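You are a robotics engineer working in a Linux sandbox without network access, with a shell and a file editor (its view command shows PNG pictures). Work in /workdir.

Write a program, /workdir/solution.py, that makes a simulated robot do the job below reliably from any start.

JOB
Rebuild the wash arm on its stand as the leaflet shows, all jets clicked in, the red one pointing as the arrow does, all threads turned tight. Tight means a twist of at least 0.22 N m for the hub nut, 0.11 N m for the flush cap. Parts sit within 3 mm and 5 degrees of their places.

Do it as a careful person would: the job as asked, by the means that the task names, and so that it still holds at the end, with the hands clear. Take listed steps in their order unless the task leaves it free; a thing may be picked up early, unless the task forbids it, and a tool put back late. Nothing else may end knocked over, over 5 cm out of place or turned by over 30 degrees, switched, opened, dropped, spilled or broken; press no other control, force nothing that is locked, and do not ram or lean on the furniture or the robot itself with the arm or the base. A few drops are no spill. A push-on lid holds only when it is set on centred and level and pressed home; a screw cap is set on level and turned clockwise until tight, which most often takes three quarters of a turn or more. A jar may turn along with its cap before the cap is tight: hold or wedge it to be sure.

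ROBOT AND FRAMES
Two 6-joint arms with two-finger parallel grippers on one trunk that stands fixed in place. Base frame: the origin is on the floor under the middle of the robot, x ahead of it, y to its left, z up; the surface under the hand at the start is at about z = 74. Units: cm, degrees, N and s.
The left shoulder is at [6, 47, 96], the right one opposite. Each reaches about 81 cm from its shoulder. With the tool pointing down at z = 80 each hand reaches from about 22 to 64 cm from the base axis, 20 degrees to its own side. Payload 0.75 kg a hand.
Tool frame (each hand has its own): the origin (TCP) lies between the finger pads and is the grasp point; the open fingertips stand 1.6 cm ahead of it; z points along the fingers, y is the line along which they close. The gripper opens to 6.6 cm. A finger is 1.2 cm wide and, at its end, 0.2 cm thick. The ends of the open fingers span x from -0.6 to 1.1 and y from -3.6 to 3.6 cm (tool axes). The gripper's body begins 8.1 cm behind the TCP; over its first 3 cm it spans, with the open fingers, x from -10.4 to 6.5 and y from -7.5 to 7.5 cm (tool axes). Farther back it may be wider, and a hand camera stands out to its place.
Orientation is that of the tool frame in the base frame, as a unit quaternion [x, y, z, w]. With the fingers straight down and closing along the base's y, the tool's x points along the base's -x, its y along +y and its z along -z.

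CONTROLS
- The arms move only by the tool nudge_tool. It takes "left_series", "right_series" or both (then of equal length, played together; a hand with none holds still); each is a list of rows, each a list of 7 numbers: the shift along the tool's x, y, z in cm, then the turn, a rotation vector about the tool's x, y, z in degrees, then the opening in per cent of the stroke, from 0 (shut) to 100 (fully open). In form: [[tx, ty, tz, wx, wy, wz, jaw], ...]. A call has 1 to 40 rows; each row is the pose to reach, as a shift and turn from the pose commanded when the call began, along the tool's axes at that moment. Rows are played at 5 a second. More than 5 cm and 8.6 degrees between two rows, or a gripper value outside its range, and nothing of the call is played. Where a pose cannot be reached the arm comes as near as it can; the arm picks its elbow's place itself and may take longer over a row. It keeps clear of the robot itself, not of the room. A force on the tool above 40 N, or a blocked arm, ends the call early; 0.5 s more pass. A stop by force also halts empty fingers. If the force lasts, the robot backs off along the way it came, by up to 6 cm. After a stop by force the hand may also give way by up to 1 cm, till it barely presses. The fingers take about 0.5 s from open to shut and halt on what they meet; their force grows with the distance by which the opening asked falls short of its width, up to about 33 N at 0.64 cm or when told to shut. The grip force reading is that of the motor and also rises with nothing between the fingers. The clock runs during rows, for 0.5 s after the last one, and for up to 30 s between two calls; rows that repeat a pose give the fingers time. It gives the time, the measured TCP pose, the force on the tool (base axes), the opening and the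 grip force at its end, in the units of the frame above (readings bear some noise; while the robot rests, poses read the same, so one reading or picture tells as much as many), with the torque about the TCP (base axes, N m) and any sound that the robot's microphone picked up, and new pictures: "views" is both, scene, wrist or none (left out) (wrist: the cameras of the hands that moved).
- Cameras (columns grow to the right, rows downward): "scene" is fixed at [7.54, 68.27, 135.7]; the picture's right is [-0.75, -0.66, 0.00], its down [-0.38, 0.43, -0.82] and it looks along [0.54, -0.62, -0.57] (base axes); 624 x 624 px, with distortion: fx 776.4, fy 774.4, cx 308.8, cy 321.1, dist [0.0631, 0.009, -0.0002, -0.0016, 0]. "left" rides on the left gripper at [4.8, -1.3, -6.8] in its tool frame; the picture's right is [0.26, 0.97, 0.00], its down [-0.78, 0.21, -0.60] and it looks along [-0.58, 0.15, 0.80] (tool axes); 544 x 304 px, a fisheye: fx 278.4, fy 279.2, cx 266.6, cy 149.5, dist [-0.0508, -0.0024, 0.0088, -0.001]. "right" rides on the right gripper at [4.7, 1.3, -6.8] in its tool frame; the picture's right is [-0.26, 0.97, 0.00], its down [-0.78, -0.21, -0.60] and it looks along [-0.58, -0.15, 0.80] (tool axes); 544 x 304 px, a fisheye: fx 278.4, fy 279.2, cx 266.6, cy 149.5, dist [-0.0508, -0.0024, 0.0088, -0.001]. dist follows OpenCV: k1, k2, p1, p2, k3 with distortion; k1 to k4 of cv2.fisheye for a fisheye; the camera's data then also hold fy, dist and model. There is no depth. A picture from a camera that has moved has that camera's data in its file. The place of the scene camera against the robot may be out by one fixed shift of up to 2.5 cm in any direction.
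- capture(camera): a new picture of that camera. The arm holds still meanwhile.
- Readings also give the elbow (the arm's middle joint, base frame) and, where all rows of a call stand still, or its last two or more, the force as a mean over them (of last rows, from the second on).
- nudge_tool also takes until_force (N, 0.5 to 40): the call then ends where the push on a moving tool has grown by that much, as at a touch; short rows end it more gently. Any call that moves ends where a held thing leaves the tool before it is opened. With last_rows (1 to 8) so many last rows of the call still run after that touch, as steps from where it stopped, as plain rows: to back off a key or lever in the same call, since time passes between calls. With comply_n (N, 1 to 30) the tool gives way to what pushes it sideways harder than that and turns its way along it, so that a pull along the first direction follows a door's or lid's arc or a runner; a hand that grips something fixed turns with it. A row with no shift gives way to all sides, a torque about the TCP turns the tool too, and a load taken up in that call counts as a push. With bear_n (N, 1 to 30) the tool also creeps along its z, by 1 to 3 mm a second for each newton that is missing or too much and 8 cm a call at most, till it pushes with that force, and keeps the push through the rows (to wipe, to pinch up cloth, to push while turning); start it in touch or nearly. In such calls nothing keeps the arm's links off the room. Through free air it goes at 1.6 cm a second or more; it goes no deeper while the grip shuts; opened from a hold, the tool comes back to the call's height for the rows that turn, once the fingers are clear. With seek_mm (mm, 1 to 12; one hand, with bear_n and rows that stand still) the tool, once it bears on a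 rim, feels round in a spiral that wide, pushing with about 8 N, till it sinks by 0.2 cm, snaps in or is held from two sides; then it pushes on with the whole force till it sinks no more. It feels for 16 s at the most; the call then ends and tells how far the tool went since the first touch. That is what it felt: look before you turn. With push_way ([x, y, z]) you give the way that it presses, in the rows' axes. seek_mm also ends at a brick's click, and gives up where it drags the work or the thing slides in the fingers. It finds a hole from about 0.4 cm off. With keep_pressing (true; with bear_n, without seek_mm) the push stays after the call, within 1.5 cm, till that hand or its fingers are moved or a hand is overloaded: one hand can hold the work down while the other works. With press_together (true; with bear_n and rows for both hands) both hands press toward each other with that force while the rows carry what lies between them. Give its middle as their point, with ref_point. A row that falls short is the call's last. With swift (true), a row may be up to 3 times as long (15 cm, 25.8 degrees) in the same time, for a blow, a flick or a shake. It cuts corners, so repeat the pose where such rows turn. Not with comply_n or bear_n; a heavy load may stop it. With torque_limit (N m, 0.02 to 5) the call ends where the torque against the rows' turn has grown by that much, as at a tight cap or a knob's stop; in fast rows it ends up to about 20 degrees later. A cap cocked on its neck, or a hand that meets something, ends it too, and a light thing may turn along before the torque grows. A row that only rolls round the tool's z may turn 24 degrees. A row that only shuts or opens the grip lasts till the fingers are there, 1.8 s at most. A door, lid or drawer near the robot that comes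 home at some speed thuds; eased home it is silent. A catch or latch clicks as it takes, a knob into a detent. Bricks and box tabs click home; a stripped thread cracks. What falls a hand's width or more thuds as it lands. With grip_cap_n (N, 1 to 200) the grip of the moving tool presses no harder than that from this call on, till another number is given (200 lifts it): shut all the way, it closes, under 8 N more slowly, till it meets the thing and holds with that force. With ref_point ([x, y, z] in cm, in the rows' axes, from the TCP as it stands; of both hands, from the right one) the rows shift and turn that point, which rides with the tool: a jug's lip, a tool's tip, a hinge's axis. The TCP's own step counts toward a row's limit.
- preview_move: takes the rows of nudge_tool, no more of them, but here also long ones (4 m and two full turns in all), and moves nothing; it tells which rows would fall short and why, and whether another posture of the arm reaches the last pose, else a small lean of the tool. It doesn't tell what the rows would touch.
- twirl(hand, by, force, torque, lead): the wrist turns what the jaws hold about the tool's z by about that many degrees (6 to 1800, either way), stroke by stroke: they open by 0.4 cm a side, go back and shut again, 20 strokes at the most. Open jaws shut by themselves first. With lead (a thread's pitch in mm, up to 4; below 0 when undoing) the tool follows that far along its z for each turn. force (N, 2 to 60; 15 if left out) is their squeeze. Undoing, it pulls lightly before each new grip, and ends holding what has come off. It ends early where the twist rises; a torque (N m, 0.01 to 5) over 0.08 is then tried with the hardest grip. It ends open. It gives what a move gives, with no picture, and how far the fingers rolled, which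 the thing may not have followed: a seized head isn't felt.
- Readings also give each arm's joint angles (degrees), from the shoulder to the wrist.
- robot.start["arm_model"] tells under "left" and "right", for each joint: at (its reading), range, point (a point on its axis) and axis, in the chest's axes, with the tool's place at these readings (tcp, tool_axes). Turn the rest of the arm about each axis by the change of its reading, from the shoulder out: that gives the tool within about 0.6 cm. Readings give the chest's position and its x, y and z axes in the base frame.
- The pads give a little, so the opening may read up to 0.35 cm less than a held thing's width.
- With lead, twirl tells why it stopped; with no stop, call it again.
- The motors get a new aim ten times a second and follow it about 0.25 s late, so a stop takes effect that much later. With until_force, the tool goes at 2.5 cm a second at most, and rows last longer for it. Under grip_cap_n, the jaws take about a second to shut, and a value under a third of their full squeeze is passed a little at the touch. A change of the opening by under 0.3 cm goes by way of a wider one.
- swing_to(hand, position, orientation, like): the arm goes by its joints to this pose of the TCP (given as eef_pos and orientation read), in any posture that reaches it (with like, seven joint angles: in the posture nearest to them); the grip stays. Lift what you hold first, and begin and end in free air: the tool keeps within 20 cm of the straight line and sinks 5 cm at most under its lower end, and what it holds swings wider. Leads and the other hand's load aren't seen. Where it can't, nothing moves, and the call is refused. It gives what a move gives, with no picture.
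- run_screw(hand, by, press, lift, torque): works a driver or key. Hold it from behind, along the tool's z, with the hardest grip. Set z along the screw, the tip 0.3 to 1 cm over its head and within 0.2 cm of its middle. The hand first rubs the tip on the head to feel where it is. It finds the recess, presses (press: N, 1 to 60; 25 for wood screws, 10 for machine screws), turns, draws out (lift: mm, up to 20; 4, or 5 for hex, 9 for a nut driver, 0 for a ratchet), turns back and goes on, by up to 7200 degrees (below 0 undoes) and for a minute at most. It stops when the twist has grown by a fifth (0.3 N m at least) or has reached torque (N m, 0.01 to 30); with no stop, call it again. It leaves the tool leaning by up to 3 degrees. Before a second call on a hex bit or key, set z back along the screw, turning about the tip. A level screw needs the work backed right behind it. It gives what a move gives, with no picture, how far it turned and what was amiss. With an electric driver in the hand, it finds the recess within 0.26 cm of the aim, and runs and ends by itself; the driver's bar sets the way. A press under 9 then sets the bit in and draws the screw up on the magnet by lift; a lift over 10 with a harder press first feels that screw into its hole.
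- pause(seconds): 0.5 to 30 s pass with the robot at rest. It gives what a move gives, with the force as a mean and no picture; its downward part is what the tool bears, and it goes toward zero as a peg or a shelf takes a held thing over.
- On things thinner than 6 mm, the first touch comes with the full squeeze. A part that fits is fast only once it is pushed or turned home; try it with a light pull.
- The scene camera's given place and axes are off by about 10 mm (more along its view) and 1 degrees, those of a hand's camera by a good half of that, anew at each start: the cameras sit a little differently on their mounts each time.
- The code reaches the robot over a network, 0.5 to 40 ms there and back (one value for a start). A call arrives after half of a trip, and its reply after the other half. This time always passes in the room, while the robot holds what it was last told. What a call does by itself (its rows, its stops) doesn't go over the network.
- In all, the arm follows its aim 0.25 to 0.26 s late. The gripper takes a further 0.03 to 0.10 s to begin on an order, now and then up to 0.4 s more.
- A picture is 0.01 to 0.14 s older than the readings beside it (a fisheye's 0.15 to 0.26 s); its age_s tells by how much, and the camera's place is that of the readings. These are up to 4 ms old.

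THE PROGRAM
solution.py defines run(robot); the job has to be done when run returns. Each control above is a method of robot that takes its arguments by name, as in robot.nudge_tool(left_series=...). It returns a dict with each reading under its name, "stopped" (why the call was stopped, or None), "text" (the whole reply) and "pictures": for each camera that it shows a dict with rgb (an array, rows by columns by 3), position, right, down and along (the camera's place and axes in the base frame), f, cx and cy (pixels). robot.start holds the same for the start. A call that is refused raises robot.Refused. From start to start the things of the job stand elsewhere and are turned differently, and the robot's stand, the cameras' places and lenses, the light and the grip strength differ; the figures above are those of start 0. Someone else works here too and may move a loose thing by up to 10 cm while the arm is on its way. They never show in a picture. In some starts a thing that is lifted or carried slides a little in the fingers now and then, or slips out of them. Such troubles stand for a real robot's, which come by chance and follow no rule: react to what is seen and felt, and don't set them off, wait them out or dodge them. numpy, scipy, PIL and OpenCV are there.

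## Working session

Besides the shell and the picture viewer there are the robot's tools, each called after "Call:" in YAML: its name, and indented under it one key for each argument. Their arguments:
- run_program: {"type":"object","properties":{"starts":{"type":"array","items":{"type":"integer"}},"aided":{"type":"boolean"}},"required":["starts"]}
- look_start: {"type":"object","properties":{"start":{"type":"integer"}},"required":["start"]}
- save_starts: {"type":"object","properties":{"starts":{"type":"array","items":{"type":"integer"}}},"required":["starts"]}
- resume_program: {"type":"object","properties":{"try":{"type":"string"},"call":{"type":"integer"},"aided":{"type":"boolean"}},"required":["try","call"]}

Start 0 reads:
time: 0.0
left_eef_pos: [34.08, 9.08, 102.4]
left_orientation: [0.002, 1.0, 0.007, -0.004]
left_wrist_force: [0.3, -0.9, -0.7]
left_wrist_torque: [0.01, -0.02, 0.01]
left_gripper_width: 6.6
left_gripper_force: 0.0
left_joint angles: [53.5, 23.8, 0.0, 63.7, 0.0, 93.5, 53.2]
left_elbow: [16.79, 32.91, 121.07]
right_eef_pos: [36.02, -21.09, 105.28]
right_orientation: [-0.002, 1.0, -0.006, -0.005]
right_wrist_force: [0.6, 0.7, 0.1]
right_wrist_torque: [0.0, -0.01, -0.01]
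right_gripper_width: 6.61
right_gripper_force: 0.1
right_joint angles: [40.8, 7.8, 0.0, 81.5, -0.1, 91.6, 40.5]
right_elbow: [13.84, -40.45, 124.85]
chest position: [-0.0, 0.0, 96.0]
chest axes: [[1.0, 0.0, 0.0], [0.0, 1.0, 0.0], [0.0, 0.0, 1.0]]
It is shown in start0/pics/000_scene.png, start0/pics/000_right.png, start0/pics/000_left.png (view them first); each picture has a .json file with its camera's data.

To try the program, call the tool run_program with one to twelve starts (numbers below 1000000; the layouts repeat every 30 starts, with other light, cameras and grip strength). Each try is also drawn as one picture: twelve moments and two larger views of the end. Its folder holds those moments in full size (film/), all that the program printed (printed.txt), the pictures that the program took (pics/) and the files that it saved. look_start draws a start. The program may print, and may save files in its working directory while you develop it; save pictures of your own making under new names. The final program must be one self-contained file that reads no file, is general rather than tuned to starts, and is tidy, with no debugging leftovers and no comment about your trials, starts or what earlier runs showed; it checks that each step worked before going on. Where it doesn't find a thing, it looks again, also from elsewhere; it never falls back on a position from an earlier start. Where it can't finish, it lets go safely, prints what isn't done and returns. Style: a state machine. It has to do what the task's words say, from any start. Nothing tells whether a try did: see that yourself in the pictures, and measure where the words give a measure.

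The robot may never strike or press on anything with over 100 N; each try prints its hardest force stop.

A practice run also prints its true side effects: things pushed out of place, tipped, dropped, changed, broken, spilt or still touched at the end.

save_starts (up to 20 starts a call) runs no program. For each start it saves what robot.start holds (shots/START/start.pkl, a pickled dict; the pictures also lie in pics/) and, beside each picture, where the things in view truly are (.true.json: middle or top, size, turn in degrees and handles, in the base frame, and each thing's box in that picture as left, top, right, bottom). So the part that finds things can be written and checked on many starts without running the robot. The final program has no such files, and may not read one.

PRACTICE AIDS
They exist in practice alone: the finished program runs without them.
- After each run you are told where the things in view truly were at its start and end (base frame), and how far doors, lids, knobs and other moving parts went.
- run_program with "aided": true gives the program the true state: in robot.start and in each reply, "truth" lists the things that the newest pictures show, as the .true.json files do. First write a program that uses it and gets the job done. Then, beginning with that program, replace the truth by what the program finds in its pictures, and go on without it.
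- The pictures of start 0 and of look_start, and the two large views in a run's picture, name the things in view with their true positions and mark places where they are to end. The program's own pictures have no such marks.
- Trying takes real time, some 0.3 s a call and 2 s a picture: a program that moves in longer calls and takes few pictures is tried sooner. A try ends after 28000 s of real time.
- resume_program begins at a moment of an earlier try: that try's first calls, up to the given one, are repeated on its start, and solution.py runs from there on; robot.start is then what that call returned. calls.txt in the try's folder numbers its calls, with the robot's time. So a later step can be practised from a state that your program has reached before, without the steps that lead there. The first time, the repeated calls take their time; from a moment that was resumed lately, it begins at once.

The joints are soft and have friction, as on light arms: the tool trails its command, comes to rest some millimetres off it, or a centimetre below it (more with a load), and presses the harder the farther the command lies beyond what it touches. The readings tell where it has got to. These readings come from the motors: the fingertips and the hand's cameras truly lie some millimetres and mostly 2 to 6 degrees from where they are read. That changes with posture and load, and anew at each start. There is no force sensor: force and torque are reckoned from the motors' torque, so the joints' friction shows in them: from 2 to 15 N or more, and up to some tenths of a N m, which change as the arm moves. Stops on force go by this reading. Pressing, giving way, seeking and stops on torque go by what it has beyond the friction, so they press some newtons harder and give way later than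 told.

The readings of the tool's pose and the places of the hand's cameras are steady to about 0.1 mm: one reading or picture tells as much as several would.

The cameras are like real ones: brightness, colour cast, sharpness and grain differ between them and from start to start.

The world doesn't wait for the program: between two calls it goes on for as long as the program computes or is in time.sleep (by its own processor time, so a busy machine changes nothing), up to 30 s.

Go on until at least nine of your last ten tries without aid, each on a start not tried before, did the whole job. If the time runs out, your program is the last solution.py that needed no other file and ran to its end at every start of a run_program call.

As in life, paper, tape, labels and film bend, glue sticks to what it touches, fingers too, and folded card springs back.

```bash
cd /workdir; ls -laR . | head -50; nproc; free -g; python3 -c "import cv2, numpy, scipy; print(cv2.__version__, numpy.__version__, scipy.__version__)"; cat start0/pics/*.json
```

```text
.:
total 16
drwxr-xr-x  4 agent agent 4096 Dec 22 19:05 .
drwxr-xr-x 22 root  root  4096 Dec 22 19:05 ..
drwxr-xr-x  2 agent agent 4096 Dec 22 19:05 pics
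drwxr-xr-x  3 agent agent 4096 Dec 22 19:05 start0

./pics:
total 8
drwxr-xr-x 2 agent agent 4096 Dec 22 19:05 .
drwxr-xr-x 4 agent agent 4096 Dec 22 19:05 ..

./start0:
total 12
drwxr-xr-x 3 agent agent 4096 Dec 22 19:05 .
drwxr-xr-x 4 agent agent 4096 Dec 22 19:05 ..
drwxr-xr-x 2 agent agent 4096 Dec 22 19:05 pics

./start0/pics:
total 912
drwxr-xr-x 2 agent agent   4096 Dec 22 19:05 .
drwxr-xr-x 3 agent agent   4096 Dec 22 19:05 ..
-rw-r--r-- 1 agent agent    269 Jan  1  1970 000_left.json
-rw-r--r-- 1 agent agent 213139 Jan  1  1970 000_left.png
-rw-r--r-- 1 agent agent    276 Jan  1  1970 000_right.json
-rw-r--r-- 1 agent agent 205029 Jan  1  1970 000_right.png
-rw-r--r-- 1 agent agent    273 Jan  1  1970 000_scene.json
-rw-r--r-- 1 agent agent 485368 Jan  1  1970 000_scene.png
2
               total        used        free      shared  buff/cache   available
Mem:               3           0           3           0           0           3
Swap:              0           0           0
4.12.0 2.3.5 1.16.1
{"position": [29.4, 7.79, 109.14], "right": [-0.2507, 0.968, 0.0151], "down": [0.7832, 0.1936, 0.5908], "along": [0.569, 0.1599, -0.8066], "f": 278.4, "cx": 266.6, "cy": 149.5, "fy": 279.2, "dist": [-0.0508, -0.0024, 0.0088, -0.001], "model": "fisheye", "age_s": 0.219}{"position": [31.28, -19.75, 112.18], "right": [0.2531, 0.9673, -0.0156], "down": [0.7842, -0.1957, 0.5888], "along": [0.5666, -0.1612, -0.8081], "f": 278.4, "cx": 266.6, "cy": 149.5, "fy": 279.2, "dist": [-0.0508, -0.0024, 0.0088, -0.001], "model": "fisheye", "age_s": 0.244}{"position": [7.54, 68.27, 135.7], "right": [-0.7528, -0.6582, 0.0], "down": [-0.3764, 0.4305, -0.8203], "along": [0.5399, -0.6176, -0.5719], "f": 776.4, "cx": 308.8, "cy": 321.1, "fy": 774.4, "dist": [0.0631, 0.009, -0.0002, -0.0016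, 0], "model": "radial", "age_s": 0.106}
```

View /workdir/start0/pics/000_scene.png

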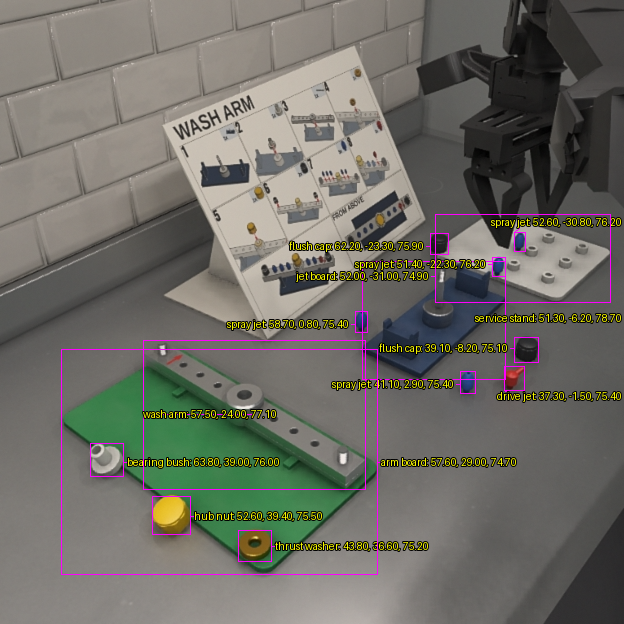

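View /workdir/start0/pics/000_right.png

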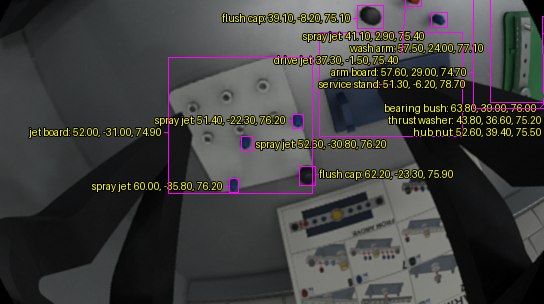

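View /workdir/start0/pics/000_left.png

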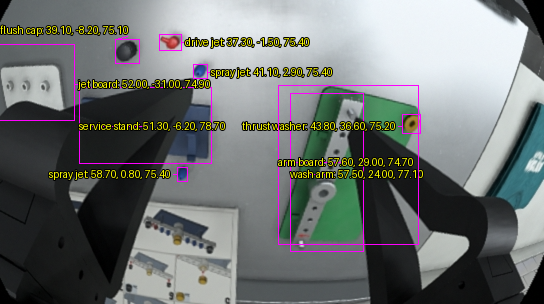

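Call:
save_starts:
  starts: [0,1,2,3,4,5,6,7,8,9,10,11,12,13,14,15,16,17,18,19]

```text
shots/0: start.pkl, pics/000_scene.true.json, pics/000_right.true.json, pics/000_left.true.json
shots/1: start.pkl, pics/000_scene.true.json, pics/000_right.true.json, pics/000_left.true.json
shots/2: start.pkl, pics/000_scene.true.json, pics/000_right.true.json, pics/000_left.true.json
shots/3: start.pkl, pics/000_scene.true.json, pics/000_right.true.json, pics/000_left.true.json
shots/4: start.pkl, pics/000_scene.true.json, pics/000_right.true.json, pics/000_left.true.json
shots/5: start.pkl, pics/000_scene.true.json, pics/000_right.true.json, pics/000_left.true.json
shots/6: start.pkl, pics/000_scene.true.json, pics/000_right.true.json, pics/000_left.true.json
shots/7: start.pkl, pics/000_scene.true.json, pics/000_right.true.json, pics/000_left.true.json
shots/8: start.pkl, pics/000_scene.true.json, pics/000_right.true.json, pics/000_left.true.json
shots/9: start.pkl, pics/000_scene.true.json, pics/000_right.true.json, pics/000_left.true.json
shots/10: start.pkl, pics/000_scene.true.json, pics/000_right.true.json, pics/000_left.true.json
shots/11: start.pkl, pics/000_scene.true.json, pics/000_right.true.json, pics/000_left.true.json
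shots/12: start.pkl, pics/000_scene.true.json, pics/000_right.true.json, pics/000_left.true.json
shots/13: start.pkl, pics/000_scene.true.json, pics/000_right.true.json, pics/000_left.true.json
shots/14: start.pkl, pics/000_scene.true.json, pics/000_right.true.json, pics/000_left.true.json
shots/15: start.pkl, pics/000_scene.true.json, pics/000_right.true.json, pics/000_left.true.json
shots/16: start.pkl, pics/000_scene.true.json, pics/000_right.true.json, pics/000_left.true.json
shots/17: start.pkl, pics/000_scene.true.json, pics/000_right.true.json, pics/000_left.true.json
shots/18: start.pkl, pics/000_scene.true.json, pics/000_right.true.json, pics/000_left.true.json
shots/19: start.pkl, pics/000_scene.true.json, pics/000_right.true.json, pics/000_left.true.json
```

```bash
cd /workdir; ls -R shots/0; cat shots/0/pics/000_scene.true.json; python3 -c "
import pickle
d=pickle.load(open('shots/0/start.pkl','rb'))
for k,v in d.items():
    if k=='pictures':
        for c,p in v.items(): print(c,{a:(b if a!='rgb' else b.shape) for a,b in p.items()})
    else: print(k,repr(v))
"
```

```text
shots/0:
pics
start.pkl

shots/0/pics:
000_left.json
000_left.png
000_left.true.json
000_right.json
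000_right.png
000_right.true.json
000_scene.json
000_scene.png
000_scene.true.json
{"time_s": 0.0, "things": [{"name": "service stand", "centre": [51.3, -6.2, 78.7], "size": [22.0, 9.0, 9.4], "yaw": -89.0, "tilt": 0, "foot_top_z": [74.0, 83.4], "box": [362, 261, 505, 379]}, {"name": "bearing bush", "centre": [63.8, 39.0, 76.0], "size": [3.2, 3.0, 3.0], "yaw": -30.0, "tilt": 22, "foot_top_z": [73.8, 78.2], "box": [90, 443, 123, 476]}, {"name": "wash arm", "centre": [57.5, 24.0, 77.1], "size": [32.0, 4.4, 3.4], "yaw": 0.0, "tilt": 0, "foot_top_z": [75.4, 78.8], "box": [143, 340, 365, 489]}, {"name": "thrust washer", "centre": [43.8, 36.6, 75.2], "size": [3.1, 2.9, 0.8], "yaw": 54.0, "tilt": 0, "foot_top_z": [74.8, 75.6], "box": [238, 530, 271, 561]}, {"name": "hub nut", "centre": [52.6, 39.4, 75.5], "size": [3.4, 3.2, 2.1], "yaw": -23.0, "tilt": 17, "foot_top_z": [73.9, 77.1], "box": [152, 496, 190, 534]}, {"name": "flush cap", "centre": [62.2, -23.3, 75.9], "size": [2.7, 2.6, 2.3], "yaw": 132.0, "tilt": 0, "foot_top_z": [74.8, 77.1], "box": [430, 233, 448, 254]}, {"name": "flush cap", "centre": [39.1, -8.2, 75.1], "size": [2.7, 2.6, 2.3], "yaw": -34.0, "tilt": 0, "foot_top_z": [74.0, 76.3], "box": [514, 337, 538, 362]}, {"name": "spray jet", "centre": [51.4, -22.3, 76.2], "size": [1.6, 1.6, 2.9], "yaw": -136.0, "tilt": 0, "foot_top_z": [74.8, 77.7], "box": [492, 257, 505, 276]}, {"name": "spray jet", "centre": [58.7, 0.8, 75.4], "size": [1.6, 1.6, 2.9], "yaw": 151.0, "tilt": 0, "foot_top_z": [74.0, 76.9], "box": [355, 311, 367, 332]}, {"name": "spray jet", "centre": [52.6, -30.8, 76.2], "size": [1.6, 1.6, 2.9], "yaw": -141.0, "tilt": 0, "foot_top_z": [74.8, 77.7], "box": [514, 232, 525, 251]}, {"name": "spray jet", "centre": [60.0, -35.8, 76.2], "size": [1.6, 1.6, 2.9], "yaw":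 38.0, "tilt": 0, "foot_top_z": [74.8, 77.7]}, {"name": "spray jet", "centre": [41.1, 2.9, 75.4], "size": [1.6, 1.6, 2.9], "yaw": 17.0, "tilt": 0, "foot_top_z": [74.0, 76.9], "box": [460, 371, 475, 393]}, {"name": "drive jet", "centre": [37.3, -1.5, 75.4], "size": [1.6, 2.5, 2.9], "yaw": -27.0, "tilt": 0, "foot_top_z": [74.0, 76.9], "box": [504, 366, 524, 390]}, {"name": "jet board", "centre": [52.0, -31.0, 74.9], "size": [18.0, 21.0, 1.9], "yaw": -90.0, "tilt": 0, "foot_top_z": [74.0, 75.9], "box": [435, 214, 610, 302]}, {"name": "arm board", "centre": [57.6, 29.0, 74.7], "size": [18.0, 33.0, 1.4], "yaw": -90.0, "tilt": 0, "foot_top_z": [74.0, 75.4], "box": [61, 349, 377, 574]}]}stopped None
text 'time: 0.0\nleft_eef_pos: [34.08, 9.08, 102.4]\nleft_orientation: [0.002, 1.0, 0.007, -0.004]\nleft_wrist_force: [0.3, -0.9, -0.7]\nleft_wrist_torque: [0.01, -0.02, 0.01]\nleft_gripper_width: 6.6\nleft_gripper_force: 0.0\nleft_joint angles: [53.5, 23.8, 0.0, 63.7, 0.0, 93.5, 53.2]\nleft_elbow: [16.79, 32.91, 121.07]\nright_eef_pos: [36.02, -21.09, 105.28]\nright_orientation: [-0.002, 1.0, -0.006, -0.005]\nright_wrist_force: [0.6, 0.7, 0.1]\nright_wrist_torque: [0.0, -0.01, -0.01]\nright_gripper_width: 6.61\nright_gripper_force: 0.1\nright_joint angles: [40.8, 7.8, 0.0, 81.5, -0.1, 91.6, 40.5]\nright_elbow: [13.84, -40.45, 124.85]\nchest position: [-0.0, 0.0, 96.0]\nchest axes: [[1.0, 0.0, 0.0], [0.0, 1.0, 0.0], [0.0, 0.0, 1.0]]'
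time 0.0
left_eef_pos [34.08, 9.08, 102.4]
left_orientation [0.002, 1.0, 0.007, -0.004]
left_wrist_force [0.3, -0.9, -0.7]
left_wrist_torque [0.01, -0.02, 0.01]
left_gripper_width 6.6
left_gripper_force 0.0
left_joint angles [53.5, 23.8, 0.0, 63.7, 0.0, 93.5, 53.2]
left_elbow [16.79, 32.91, 121.07]
right_eef_pos [36.02, -21.09, 105.28]
right_orientation [-0.002, 1.0, -0.006, -0.005]
right_wrist_force [0.6, 0.7, 0.1]
right_wrist_torque [0.0, -0.01, -0.01]
right_gripper_width 6.61
right_gripper_force 0.1
right_joint angles [40.8, 7.8, 0.0, 81.5, -0.1, 91.6, 40.5]
right_elbow [13.84, -40.45, 124.85]
chest position [-0.0, 0.0, 96.0]
chest axes [[1.0, 0.0, 0.0], [0.0, 1.0, 0.0], [0.0, 0.0, 1.0]]
scene {'position': array([  7.54,  68.27, 135.7 ]), 'right': array([-0.7528, -0.6582,  0.    ]), 'down': array([-0.3764,  0.4305, -0.8203]), 'along': array([ 0.5399, -0.6176, -0.5719]), 'f': 776.4, 'cx': 308.8, 'cy': 321.1, 'fy': 774.4, 'dist': array([ 0.0631,  0.009 , -0.0002, -0.0016,  0.    ]), 'model': 'radial', 'age_s': 0.106, 'rgb': (624, 624, 3)}
right {'position': array([ 31.28, -19.75, 112.18]), 'right': array([ 0.2531,  0.9673, -0.0156]), 'down': array([ 0.7842, -0.1957,  0.5888]), 'along': array([ 0.5666, -0.1612, -0.8081]), 'f': 278.4, 'cx': 266.6, 'cy': 149.5, 'fy': 279.2, 'dist': array([-0.0508, -0.0024,  0.0088, -0.001 ]), 'model': 'fisheye', 'age_s': 0.244, 'rgb': (304, 544, 3)}
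left {'position': array([ 29.4 ,   7.79, 109.14]), 'right': array([-0.2507,  0.968 ,  0.0151]), 'down': array([0.7832, 0.1936, 0.5908]), 'along': array([ 0.569 ,  0.1599, -0.8066]), 'f': 278.4, 'cx': 266.6, 'cy': 149.5, 'fy': 279.2, 'dist': array([-0.0508, -0.0024,  0.0088, -0.001 ]), 'model': 'fisheye', 'age_s': 0.219, 'rgb': (304, 544, 3)}
arm_model {'left': {'at': [53.49, 23.78, 0.0, 63.72, -0.03, 93.46, 53.22], 'range': [[-175.0, 175.0], [-104.0, 70.0], [0.0, 0.0], [2.0, 178.0], [-175.0, 175.0], [-105.0, 126.0], [-175.0, 175.0]], 'point': [[6.0, 47.0, -4.8], [6.0, 47.0, 0.0], [6.0, 47.0, 0.0], [16.44, 32.9, 25.05], [28.33, 16.84, 25.92], [34.27, 8.81, 26.36], [34.17, 8.95, 15.88]], 'axis': [[0.0, 0.0, -1.0], [0.8037, 0.595, 0.0], [0.0, 0.0, 0.0], [0.8037, 0.595, 0.0], [-0.5945, 0.8029, -0.0435], [0.8037, 0.595, 0.0006], [0.0096, -0.0139, 0.9999]], 'slides': [False, False, False, False, False, False, False], 'tcp': [34.09, 9.09, 6.39], 'tool_axes': [[-1.0, 0.0038, 0.0088], [0.004, 0.9999, 0.0138], [-0.0088, 0.0138, -0.9999]]}, 'right': {'at': [40.83, 7.82, 0.0, 81.51, -0.06, 91.62, 40.54], 'range': [[-175.0, 175.0], [-104.0, 70.0], [0.0, 0.0], [2.0, 178.0], [-175.0, 175.0], [-105.0, 126.0], [-175.0, 175.0]], 'point': [[6.0, -47.0, -4.81], [6.0, -47.0, 0.0], [6.0, -47.0, 0.0], [13.55, -40.47, 28.91], [28.68, -27.4, 29.14], [36.25, -20.86, 29.26], [36.12, -20.98, 18.79]], 'axis': [[0.0, 0.0, 1.0], [-0.6539, 0.7566, 0.0], [0.0, 0.0, 0.0], [-0.6539, 0.7566, 0.0], [0.7566, 0.6538, 0.0117], [-0.6539, 0.7566, -0.0011], [-0.0118, -0.0117, -0.9999]], 'slides': [False, False, False, False, False, False, False], 'tcp': [36.02, -21.09, 9.29], 'tool_axes': [[-0.9999, -0.0043, 0.0111], [-0.0044, 0.9999, -0.0117], [-0.011, -0.0117, -0.9999]]}}
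```

Call:
save_starts:
  starts: [20,21,22,23,24,25,26,27,28,29]

```text
shots/20: start.pkl, pics/000_scene.true.json, pics/000_right.true.json, pics/000_left.true.json
shots/21: start.pkl, pics/000_scene.true.json, pics/000_right.true.json, pics/000_left.true.json
shots/22: start.pkl, pics/000_scene.true.json, pics/000_right.true.json, pics/000_left.true.json
shots/23: start.pkl, pics/000_scene.true.json, pics/000_right.true.json, pics/000_left.true.json
shots/24: start.pkl, pics/000_scene.true.json, pics/000_right.true.json, pics/000_left.true.json
shots/25: start.pkl, pics/000_scene.true.json, pics/000_right.true.json, pics/000_left.true.json
shots/26: start.pkl, pics/000_scene.true.json, pics/000_right.true.json, pics/000_left.true.json
shots/27: start.pkl, pics/000_scene.true.json, pics/000_right.true.json, pics/000_left.true.json
shots/28: start.pkl, pics/000_scene.true.json, pics/000_right.true.json, pics/000_left.true.json
shots/29: start.pkl, pics/000_scene.true.json, pics/000_right.true.json, pics/000_left.true.json
```

```bash
cd /workdir; mkdir -p v; cat > tools.py <<'E'
import pickle, json, numpy as np, cv2
from PIL import Image
def start(n): return pickle.load(open(f'/workdir/shots/{n}/start.pkl','rb'))
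def truth(n):
    out={}
    L=[]
    for c in ('scene','left','right'):
        for t in json.load(open(f'/workdir/shots/{n}/pics/000_{c}.true.json'))['things']:
            k=(t['name'],tuple(t['centre']))
            if k not in out: out[k]=t
    return list(out.values())
def save(name,img,s=1,interp=cv2.INTER_CUBIC):
    if s!=1: img=cv2.resize(img,None,fx=s,fy=s,interpolation=interp)
    Image.fromarray(img).save('/workdir/v/'+name+'.png')
def grid(ims,nc):
    h=max(i.shape[0] for i in ims); w=max(i.shape[1] for i in ims)
    nr=(len(ims)+nc-1)//nc
    G=np.zeros((nr*h,nc*w,3),np.uint8)
    for k,i in enumerate(ims):
        G[k//nc*h:k//nc*h+i.shape[0],k%nc*w:k%nc*w+i.shape[1]]=i
    return G
E
python3 -c "
from tools import *
d=start(0)
save('a',d['pictures']['scene']['rgb'][30:350,150:440],4)
save('b',grid([start(n)['pictures']['scene']['rgb'] for n in range(1,7)],3))
"
```

```text
(no output)
```

View /workdir/v/a.png

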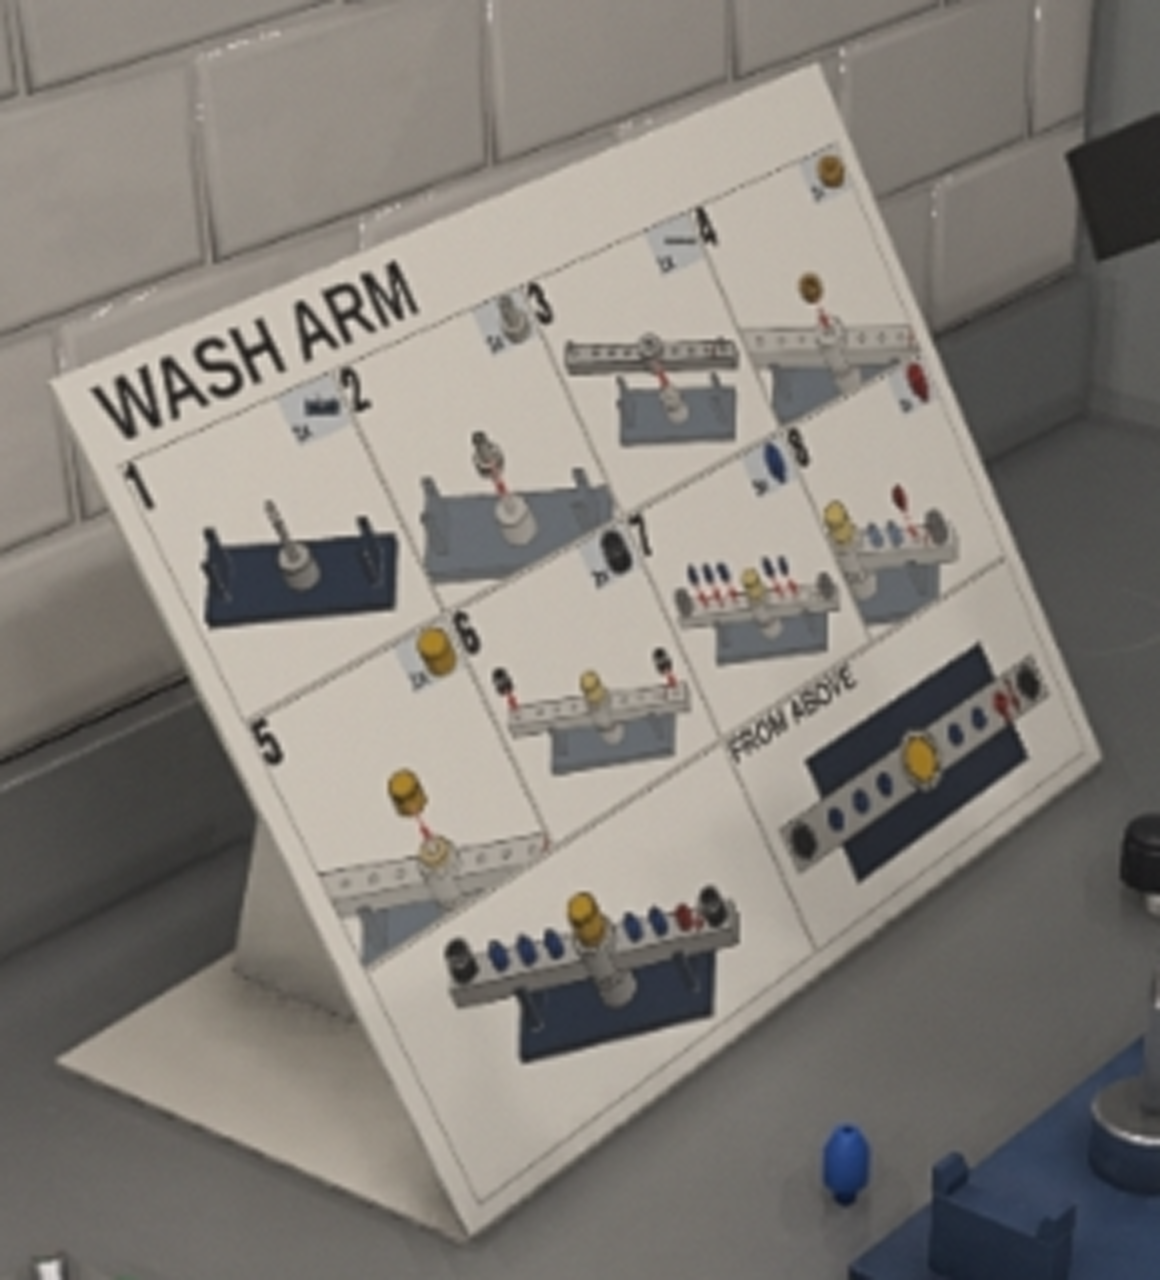

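View /workdir/v/b.png

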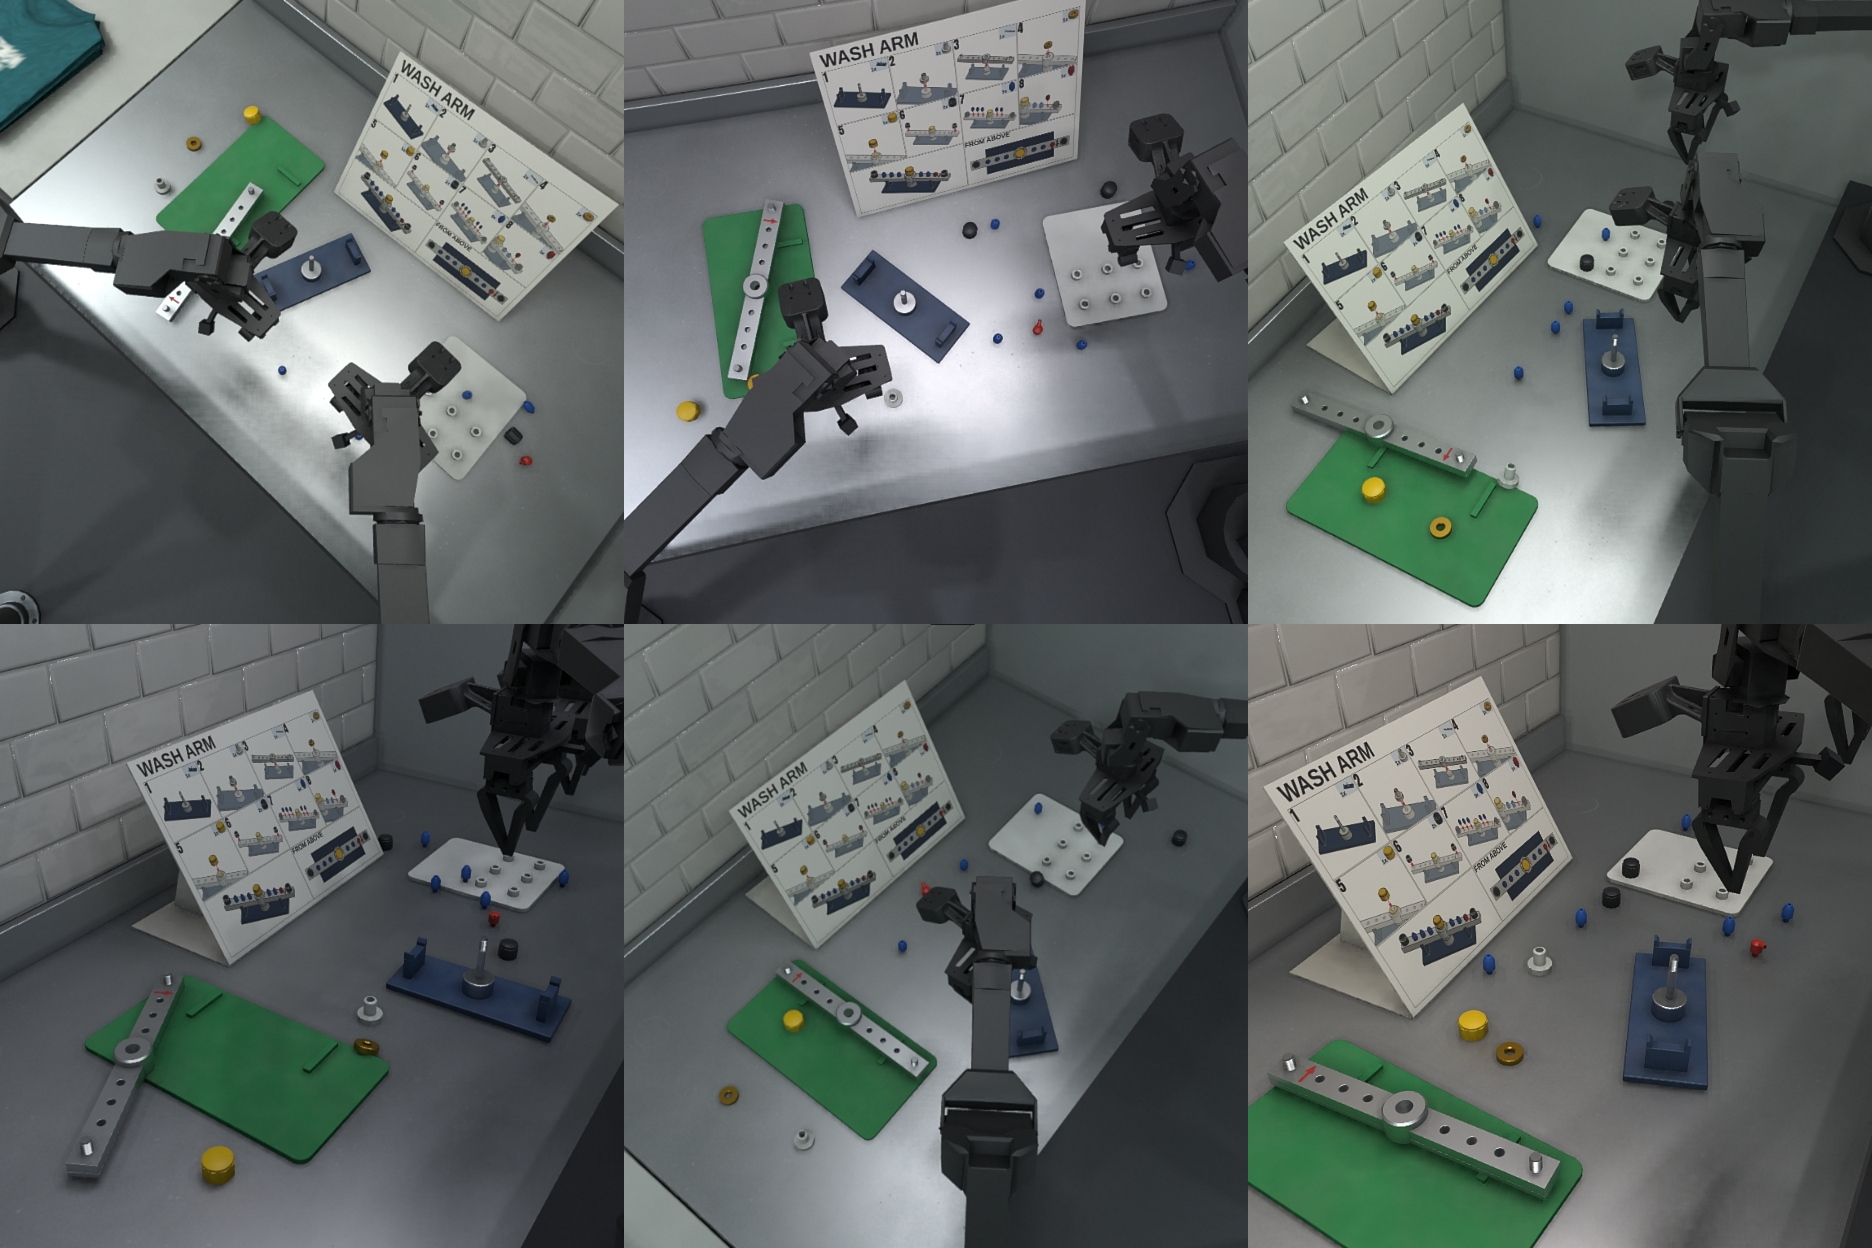

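```bash
cd /workdir; python3 -c "
from tools import *
for n in range(30):
    T=truth(n); d=start(n)
    print('---',n,'scene',d['pictures']['scene']['position'],round(d['pictures']['scene']['f']),'L',d['left_eef_pos'],'R',d['right_eef_pos'], len(T))
    s=''
    for t in sorted(T,key=lambda t:t['name']):
        s+='%s(%.0f,%.0f,%.1f y%d%s) '%(t['name'].split()[-1] if 'board' not in t['name'] and 'drive' not in t['name'] else t['name'][:5],*t['centre'],t['yaw'],' T%d'%t['tilt'] if t['tilt'] else '')
    print(s)
"
```

```text
--- 0 scene [  7.54  68.27 135.7 ] 776 L [34.08, 9.08, 102.4] R [36.02, -21.09, 105.28] 15
arm b(58,29,74.7 y-90) bush(64,39,76.0 y-30 T22) drive(37,-2,75.4 y-27) cap(62,-23,75.9 y132) cap(39,-8,75.1 y-34) nut(53,39,75.5 y-23 T17) jet b(52,-31,74.9 y-90) stand(51,-6,78.7 y-89) jet(51,-22,76.2 y-136) jet(59,1,75.4 y151) jet(53,-31,76.2 y-141) jet(60,-36,76.2 y38) jet(41,3,75.4 y17) washer(44,37,75.2 y54) arm(58,24,77.1 y0) 
--- 1 scene [ 27.21 -18.42 178.97] 542 L [34.92, 4.43, 101.46] R [35.91, -21.25, 100.34] 15
arm b(57,29,74.7 y-90) bush(47,42,75.5 y23) drive(52,-46,75.4 y-121) cap(40,-18,75.1 y83) cap(54,-42,75.3 y-4 T90) nut(71,39,75.5 y-156 T17) jet b(52,-31,74.9 y-90) stand(53,6,78.7 y-23) jet(61,-41,75.1 y174 T56) jet(45,-18,74.8 y171 T90) jet(54,-31,76.2 y129) jet(36,-21,75.4 y53) jet(35,-3,75.4 y-156) washer(58,44,74.4 y-84) arm(43,24,76.8 y-171 T4) 
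--- 2 scene [ 24.06  -4.93 180.63] 615 L [34.66, 6.27, 101.83] R [44.22, -35.94, 105.85] 15
arm b(57,19,74.7 y-90) bush(35,0,75.5 y-165) drive(42,-27,75.4 y68) cap(65,-45,75.1 y3) cap(62,-19,75.1 y53) nut(40,34,75.0 y-60) jet b(52,-41,74.9 y-90) stand(51,-5,78.7 y41) jet(38,-33,75.4 y60) jet(48,-55,75.4 y1) jet(48,-28,75.4 y-165) jet(62,-23,75.4 y-29) jet(42,-19,75.4 y-112) washer(42,22,75.2 y8) arm(58,20,76.9 y-19 T1) 
--- 3 scene [ 11.8   71.13 182.16] 796 L [28.8, 1.07, 104.72] R [39.58, -28.93, 105.15] 14
bush(46,20,76.0 y-148 T24) drive(35,-32,75.4 y175) cap(55,-25,75.9 y-179) cap(48,-47,75.1 y61) nut(62,32,75.8 y91) jet b(52,-31,74.9 y-90) stand(41,-5,78.7 y119) jet(54,3,75.4 y39) jet(53,-8,75.4 y-154) jet(55,-33,76.2 y-62) jet(69,-31,75.4 y-12) jet(53,-14,75.4 y46) washer(50,32,75.2 y22) arm(67,23,77.0 y-178 T5) 
--- 4 scene [  6.69  80.39 138.41] 779 L [34.06, 9.33, 102.04] R [36.98, -19.2, 98.46] 15
arm b(57,29,74.7 y-90) bush(48,13,75.5 y-127) drive(44,-16,75.4 y-158) cap(39,-10,75.1 y152) cap(71,-30,75.1 y177) nut(47,43,75.0 y154) jet b(52,-31,74.9 y-90) stand(38,2,78.7 y-176) jet(40,-34,75.4 y-160) jet(47,-20,75.4 y75) jet(53,-25,76.2 y125) jet(56,-21,75.4 y9) jet(66,-35,75.4 y113) washer(45,19,75.0 y101 T22) arm(65,37,76.5 y-62) 
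--- 5 scene [  2.96  56.31 200.11] 820 L [34.95, 3.82, 98.01] R [34.52, -23.49, 107.74] 14
arm b(57,19,74.7 y-90) bush(49,34,75.5 y-2) drive(64,-16,75.4 y65) cap(49,-31,75.5 y-78 T20) cap(34,-56,75.1 y-28) nut(64,20,75.8 y165) jet b(52,-41,74.9 y-90) stand(37,-8,78.7 y-42) jet(59,-45,76.2 y18) jet(62,-25,75.4 y-115) jet(52,-16,75.4 y1) jet(60,-3,75.4 y-112) washer(64,36,74.4 y128) arm(57,14,77.1 y0) 
--- 6 scene [ 21.3   65.51 135.9 ] 734 L [34.07, 9.1, 101.95] R [31.56, -15.82, 104.6] 15
arm b(57,34,74.7 y-92) bush(60,1,75.5 y66) drive(36,-15,75.4 y-128) cap(59,-17,75.1 y116) cap(59,-25,75.9 y24) nut(60,15,75.0 y169) jet b(52,-31,74.9 y-90) stand(42,2,78.7 y-68) jet(60,-10,75.4 y-51) jet(35,-25,75.4 y13) jet(41,-18,75.4 y-81) jet(58,-43,75.4 y117) jet(65,5,75.4 y16) washer(54,16,74.4 y-32) arm(57,30,77.1 y4) 
--- 7 scene [ 20.43  76.3  141.32] 646 L [28.63, 3.18, 104.02] R [34.94, -22.91, 106.3] 14
bush(36,37,75.5 y-171) drive(65,-19,75.4 y70) cap(63,-10,75.1 y-62) cap(39,-43,75.1 y36) nut(37,44,75.0 y-77) jet b(52,-31,74.9 y-90) stand(46,-8,78.7 y-108) jet(59,-18,75.4 y110) jet(43,-36,76.2 y-145) jet(37,-27,74.8 y101 T90) jet(44,-46,75.4 y134) jet(62,-39,76.2 y-103) washer(48,36,75.2 y112) arm(62,11,76.2 y82 T2) 
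--- 8 scene [  8.11  31.53 208.85] 842 L [34.3, 7.98, 98.54] R [39.43, -37.68, 106.0] 15
arm b(57,29,74.7 y-90) bush(46,39,75.9 y159 T19) drive(51,-15,75.4 y117) cap(50,-9,75.1 y-78) cap(30,-25,75.1 y86) nut(49,29,75.8 y-147) jet b(52,-31,74.9 y-90) stand(36,-8,78.7 y-81) jet(54,-19,74.8 y-176 T90) jet(40,-44,75.4 y2) jet(51,-45,75.4 y79) jet(53,-34,76.2 y-143) jet(66,-35,75.4 y-11) washer(39,34,74.8 y80 T17) arm(59,11,76.2 y90 T2) 
--- 9 scene [ 26.59 -30.17 182.78] 589 L [28.73, 1.98, 104.03] R [45.2, -33.78, 98.1] 16
arm b(55,19,74.7 y-90) bush(62,21,76.3 y111) drive(68,-38,75.4 y122) cap(35,-24,75.1 y1) cap(50,-44,75.9 y-151) nut(57,34,75.0 y-142) jet b(52,-41,74.9 y-90) stand(44,-9,78.7 y-34) jet(50,-26,75.4 y49) jet(52,-54,74.8 y-4 T90) jet(63,-21,75.4 y-89) jet(40,-32,75.4 y116) jet(44,-54,75.4 y51) washer(69,25,75.2 y58) arm(39,29,76.5 y-45 T4) leaflet(82,-14,87.3 y-89) 
--- 10 scene [  4.31  11.03 213.24] 779 L [27.99, 7.08, 105.64] R [46.69, -36.05, 99.5] 16
arm b(58,20,74.7 y-89) bush(62,-13,75.5 y165) drive(46,-26,75.4 y-2) cap(48,-56,75.1 y-155) cap(35,-27,75.1 y79) nut(58,26,75.8 y59) jet b(52,-41,74.9 y-90) stand(39,-7,78.7 y23) jet(52,-29,75.4 y136) jet(58,-49,76.2 y124) jet(54,-34,76.2 y153) jet(60,-23,75.4 y72) jet(42,-37,76.2 y-18) washer(44,35,74.4 y28) arm(48,17,77.1 y-4 T5) leaflet(78,-23,87.3 y-90) 
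--- 11 scene [ -1.25 107.37 157.46] 842 L [35.08, 2.11, 95.61] R [34.09, -24.18, 108.55] 15
arm b(55,32,74.7 y-92) bush(66,35,76.3 y-106) drive(48,-28,76.2 y40) cap(54,-34,75.9 y85) cap(54,-1,75.1 y-175) nut(37,16,75.0 y32) jet b(53,-31,74.9 y-89) stand(51,-11,78.7 y180) jet(54,-19,75.4 y177) jet(35,-27,75.4 y179) jet(43,-22,75.4 y-178) jet(36,-39,75.4 y-141) jet(54,5,75.4 y17) washer(34,-6,74.4 y109) arm(41,44,76.3 y151 T4) 
--- 12 scene [  2.18   4.79 207.33] 834 L [34.99, 3.03, 95.66] R [43.68, -37.6, 98.8] 15
arm b(60,26,74.7 y-90) bush(30,14,75.5 y-148) drive(38,-43,75.4 y-14) cap(64,-37,75.3 y84 T90) cap(62,-20,75.1 y102) nut(40,34,75.0 y176) jet b(52,-36,74.9 y-90) stand(42,0,78.7 y1) jet(44,-26,75.4 y-25) jet(48,-22,75.4 y-177) jet(39,-32,75.4 y40) jet(51,-25,75.4 y178) jet(48,-49,75.4 y102) washer(42,28,75.0 y-94 T26) arm(72,26,76.5 y10) 
--- 13 scene [ 17.7   96.87 156.02] 842 L [33.68, 10.4, 97.98] R [31.56, -15.99, 105.9] 15
arm b(57,29,74.7 y-88) bush(39,34,76.1 y-56 T29) drive(57,-43,75.2 y144 T168) cap(44,-15,75.1 y27) cap(55,-16,75.1 y-82) nut(49,37,75.8 y-106) jet b(52,-31,74.9 y-90) stand(56,5,78.7 y-57) jet(67,-33,75.4 y24) jet(38,-4,75.4 y-161) jet(37,-9,75.4 y-86) jet(51,-29,76.2 y113) jet(44,-0,75.4 y-153) washer(63,37,75.2 y26) arm(71,27,76.8 y19 T4) 
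--- 14 scene [ 16.42  88.66 180.04] 796 L [34.94, 4.35, 95.71] R [41.89, -34.84, 102.22] 15
arm b(57,29,74.7 y-90) bush(67,37,76.3 y0) drive(40,-37,75.6 y-101 T26) cap(40,-10,75.1 y92) cap(60,-24,75.9 y-92) nut(48,42,75.0 y-125) jet b(52,-31,74.9 y-90) stand(47,5,78.7 y-93) jet(48,-17,75.4 y-126) jet(54,-18,75.4 y-140) jet(62,-44,75.4 y-99) jet(67,-28,75.4 y39) jet(59,-13,75.4 y-83) washer(35,18,74.4 y-114) arm(57,24,77.1 y0) 
--- 15 scene [  8.61  78.44 141.28] 682 L [28.33, 5.32, 105.38] R [43.62, -25.99, 98.24] 15
bush(54,46,75.5 y27) drive(55,-12,75.4 y122) cap(42,-41,75.5 y-51 T20) cap(57,-31,75.9 y-54) nut(71,21,75.8 y-91) jet b(52,-31,74.9 y-90) stand(55,4,78.7 y74) jet(56,-39,76.2 y-87) jet(57,-44,75.4 y103) jet(59,-22,76.2 y124) jet(35,-38,75.4 y-102) jet(45,-2,75.4 y179) washer(33,13,74.4 y147) arm(46,36,76.6 y-87 T3) leaflet(79,-6,87.3 y-85) 
--- 16 scene [ 17.96 106.11 156.03] 842 L [28.38, 5.08, 105.02] R [26.11, -12.3, 108.64] 13
bush(72,30,76.3 y109) drive(41,0,75.4 y149) cap(48,-9,75.1 y-68) cap(58,-24,75.9 y-15) nut(54,9,75.0 y133) stand(59,-8,78.7 y88) jet(57,-44,74.8 y-13 T90) jet(68,-39,75.4 y151) jet(44,-22,75.4 y-49) jet(51,-22,76.2 y-92) jet(47,-28,76.2 y-1) washer(51,21,75.1 y164 T31) arm(45,41,75.7 y6) 
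--- 17 scene [  5.24  62.99 177.6 ] 842 L [34.0, 9.26, 99.77] R [37.72, -30.44, 101.41] 15
arm b(57,19,74.7 y-90) bush(62,-9,75.5 y-164) drive(60,-36,76.2 y-42) cap(37,-23,75.1 y135) cap(65,-19,75.1 y11) nut(68,20,75.8 y-114) jet b(52,-42,74.9 y-90) stand(49,-4,78.7 y-80) jet(59,-19,75.4 y57) jet(45,-47,76.4 y-35) jet(60,-30,75.4 y-16) jet(42,-31,74.9 y-161 T70) jet(66,-40,75.4 y-27) washer(44,24,75.2 y-161) arm(44,14,76.8 y2 T4) 
--- 18 scene [ -1.03  15.75 205.31] 842 L [34.98, 3.26, 95.67] R [33.69, -24.78, 108.76] 15
arm b(56,30,74.7 y-93) bush(40,6,75.5 y129) drive(36,-39,75.4 y-107) cap(58,-11,75.1 y97) cap(40,-26,75.5 y30 T20) nut(57,36,75.8 y-10) jet b(52,-31,74.9 y-90) stand(44,-4,78.7 y-179) jet(44,-13,75.4 y128) jet(47,-18,75.4 y-4) jet(63,-30,75.4 y-49) jet(54,-31,76.2 y-19) jet(50,-43,75.4 y-105) washer(66,28,75.2 y158) arm(41,18,75.7 y-20) 
--- 19 scene [ 21.14  57.96 161.54] 656 L [34.98, 3.41, 95.72] R [40.71, -34.73, 103.36] 15
arm b(62,24,74.7 y-91) bush(48,9,75.5 y-134) drive(62,-46,75.4 y92) cap(68,-35,75.6 y26 T26) cap(33,-48,75.1 y-125) nut(76,28,75.8 y-148) jet b(57,-36,74.9 y-90) stand(59,-11,78.7 y-16) jet(50,-25,75.4 y-74) jet(56,-51,75.5 y-83) jet(62,-22,75.4 y-19) jet(41,-18,75.4 y-117) jet(58,-51,74.8 y-174 T90) washer(47,38,74.4 y-54) arm(54,23,76.9 y153 T11) 
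--- 20 scene [ 27.43  76.62 150.32] 611 L [33.13, 12.19, 101.18] R [32.2, -14.35, 106.11] 15
arm b(59,29,74.7 y-91) bush(74,36,76.3 y178) drive(51,-28,76.2 y-173) cap(31,-20,75.1 y-124) cap(37,-14,75.1 y-95) nut(75,30,75.8 y156) jet b(52,-31,74.9 y-90) stand(40,0,78.7 y5) jet(65,-27,75.4 y37) jet(48,-45,75.4 y26) jet(54,-11,75.4 y-162) jet(61,-18,75.4 y120) jet(65,-17,75.4 y-65) washer(58,26,75.2 y-150) arm(42,39,76.2 y-126 T14) 
--- 21 scene [ -1.72 100.92 164.62] 842 L [35.12, 1.8, 95.63] R [33.67, -24.73, 108.49] 15
arm b(57,29,74.7 y-90) bush(50,16,75.5 y-149) drive(61,-34,76.2 y79) cap(57,-24,75.9 y83) cap(32,-42,75.1 y20) nut(52,45,75.0 y103) jet b(52,-31,74.9 y-90) stand(40,1,78.7 y-40) jet(66,-23,75.4 y-102) jet(66,-28,75.4 y-145) jet(66,-34,75.4 y-178) jet(52,-44,75.4 y176) jet(36,-27,75.4 y-162) washer(41,15,74.4 y149) arm(48,30,76.5 y154) 
--- 22 scene [ 11.02  23.9  209.13] 754 L [34.71, 5.46, 95.69] R [40.76, -36.45, 104.8] 15
arm b(58,24,74.7 y-88) bush(67,28,76.3 y-146) drive(45,-21,74.7 y46 T90) cap(72,-38,75.1 y-122) cap(31,-24,75.1 y43) nut(65,34,75.6 y-71 T22) jet b(52,-36,74.9 y-90) stand(55,-9,78.7 y43) jet(54,-44,76.2 y-55) jet(48,-46,75.4 y-60) jet(41,-24,75.4 y-65) jet(40,-28,75.4 y-120) jet(41,-19,75.4 y70) washer(42,29,75.2 y-32) arm(65,17,77.1 y-3) 
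--- 23 scene [ 22.27  32.31 180.63] 615 L [34.47, 6.99, 98.16] R [33.85, -24.42, 102.28] 15
arm b(56,29,74.7 y-90) bush(43,13,75.5 y-132) drive(61,-35,76.2 y24) cap(39,-44,75.1 y1) cap(57,-14,75.1 y106) nut(42,35,75.8 y-164) jet b(52,-31,74.9 y-90) stand(38,0,78.7 y-172) jet(54,-46,74.8 y-135 T90) jet(45,-18,75.4 y163) jet(51,-45,75.4 y-140) jet(53,-19,75.4 y-9) jet(37,-14,75.4 y-54) washer(51,29,75.2 y-137) arm(64,38,76.5 y-120) 
--- 24 scene [  6.57 101.86 156.43] 842 L [28.27, 5.87, 105.29] R [34.61, -30.09, 104.46] 14
bush(40,35,76.0 y-25 T24) drive(64,-40,75.4 y92) cap(34,-19,75.1 y-31) cap(49,-44,75.1 y12) nut(39,14,75.0 y-165) jet b(52,-31,74.9 y-90) stand(51,-2,78.7 y-164) jet(36,-34,75.4 y-76) jet(41,-16,75.4 y7) jet(60,-41,75.4 y-106) jet(36,-30,75.4 y-61) jet(50,-40,76.2 y-99) washer(60,44,74.4 y15) arm(54,27,77.0 y-2 T13) 
--- 25 scene [-10.65  -0.93 146.91] 236 L [38.69, 15.55, 95.81] R [36.92, -19.46, 101.79] 16
arm b(59,29,74.7 y-90) bush(38,11,75.5 y-102) drive(41,3,75.4 y176) cap(35,-27,75.1 y-26) cap(38,-44,75.1 y-70) nut(48,31,75.8 y-4) jet b(52,-31,74.9 y-90) stand(52,-6,78.7 y99) jet(69,-37,74.8 y88 T90) jet(48,-28,76.2 y-84) jet(37,-20,75.4 y-76) jet(44,-43,75.4 y-81) jet(37,-9,75.4 y83) washer(38,44,74.4 y97) arm(59,39,76.5 y-90 T3) leaflet(77,-12,87.3 y-91) 
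--- 26 scene [ 24.46 -47.96 171.51] 551 L [28.11, 6.34, 108.7] R [38.0, -27.87, 105.24] 13
bush(47,37,76.3 y-146) drive(58,-44,75.4 y37) cap(38,-34,75.1 y141) cap(53,-42,75.1 y94) nut(61,18,75.0 y-1) jet b(54,-28,74.9 y-100) stand(40,3,78.7 y149) jet(38,-26,75.4 y104) jet(38,-40,75.4 y-141) jet(61,-44,75.4 y-73) jet(54,-32,76.2 y128) washer(69,34,75.2 y-67) arm(63,39,76.5 y-90 T3) 
--- 27 scene [ 32.59  72.79 142.01] 724 L [35.08, 2.19, 95.64] R [35.35, -30.42, 107.19] 15
arm b(57,24,74.7 y-90) bush(58,11,75.5 y170) drive(55,-51,75.4 y-86) cap(44,-18,75.1 y38) cap(68,-52,75.1 y-113) nut(34,15,75.0 y174) jet b(52,-36,74.9 y-87) stand(38,-5,78.7 y175) jet(60,-1,75.4 y62) jet(57,-44,76.2 y89) jet(61,-23,75.4 y-83) jet(58,-27,76.2 y175) jet(49,-46,75.4 y142) washer(72,33,75.1 y20 T30) arm(57,20,77.1 y173) 
--- 28 scene [ 27.04  72.95 145.34] 714 L [28.05, 6.88, 106.42] R [37.68, -27.45, 103.72] 14
bush(54,32,76.3 y125) drive(69,-37,74.7 y-152 T90) cap(40,2,75.1 y-154) cap(35,-19,75.1 y-115) nut(43,28,75.8 y-68) jet b(52,-31,74.9 y-90) stand(58,-6,78.7 y-74) jet(38,-5,75.4 y131) jet(40,-42,75.4 y-96) jet(39,-25,75.4 y-149) jet(48,-30,75.6 y82 T90) jet(47,-42,75.4 y151) washer(45,38,74.9 y-13 T22) arm(50,16,75.7 y0) 
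--- 29 scene [ -5.73  54.98 183.82] 842 L [35.08, 1.72, 95.59] R [37.78, -34.21, 101.78] 15
arm b(63,24,74.7 y-90) bush(68,8,75.5 y-175) drive(41,-17,75.4 y-56) cap(69,-29,75.1 y28) cap(53,-39,75.9 y-109) nut(55,26,75.8 y-83) jet b(57,-36,74.9 y-90) stand(53,-10,78.7 y-66) jet(42,-10,75.4 y51) jet(49,-50,75.4 y116) jet(59,-48,75.4 y-17) jet(69,-41,75.4 y110) jet(44,-30,75.4 y-55) washer(47,29,75.2 y-19) arm(46,17,76.7 y-2 T3) 
```

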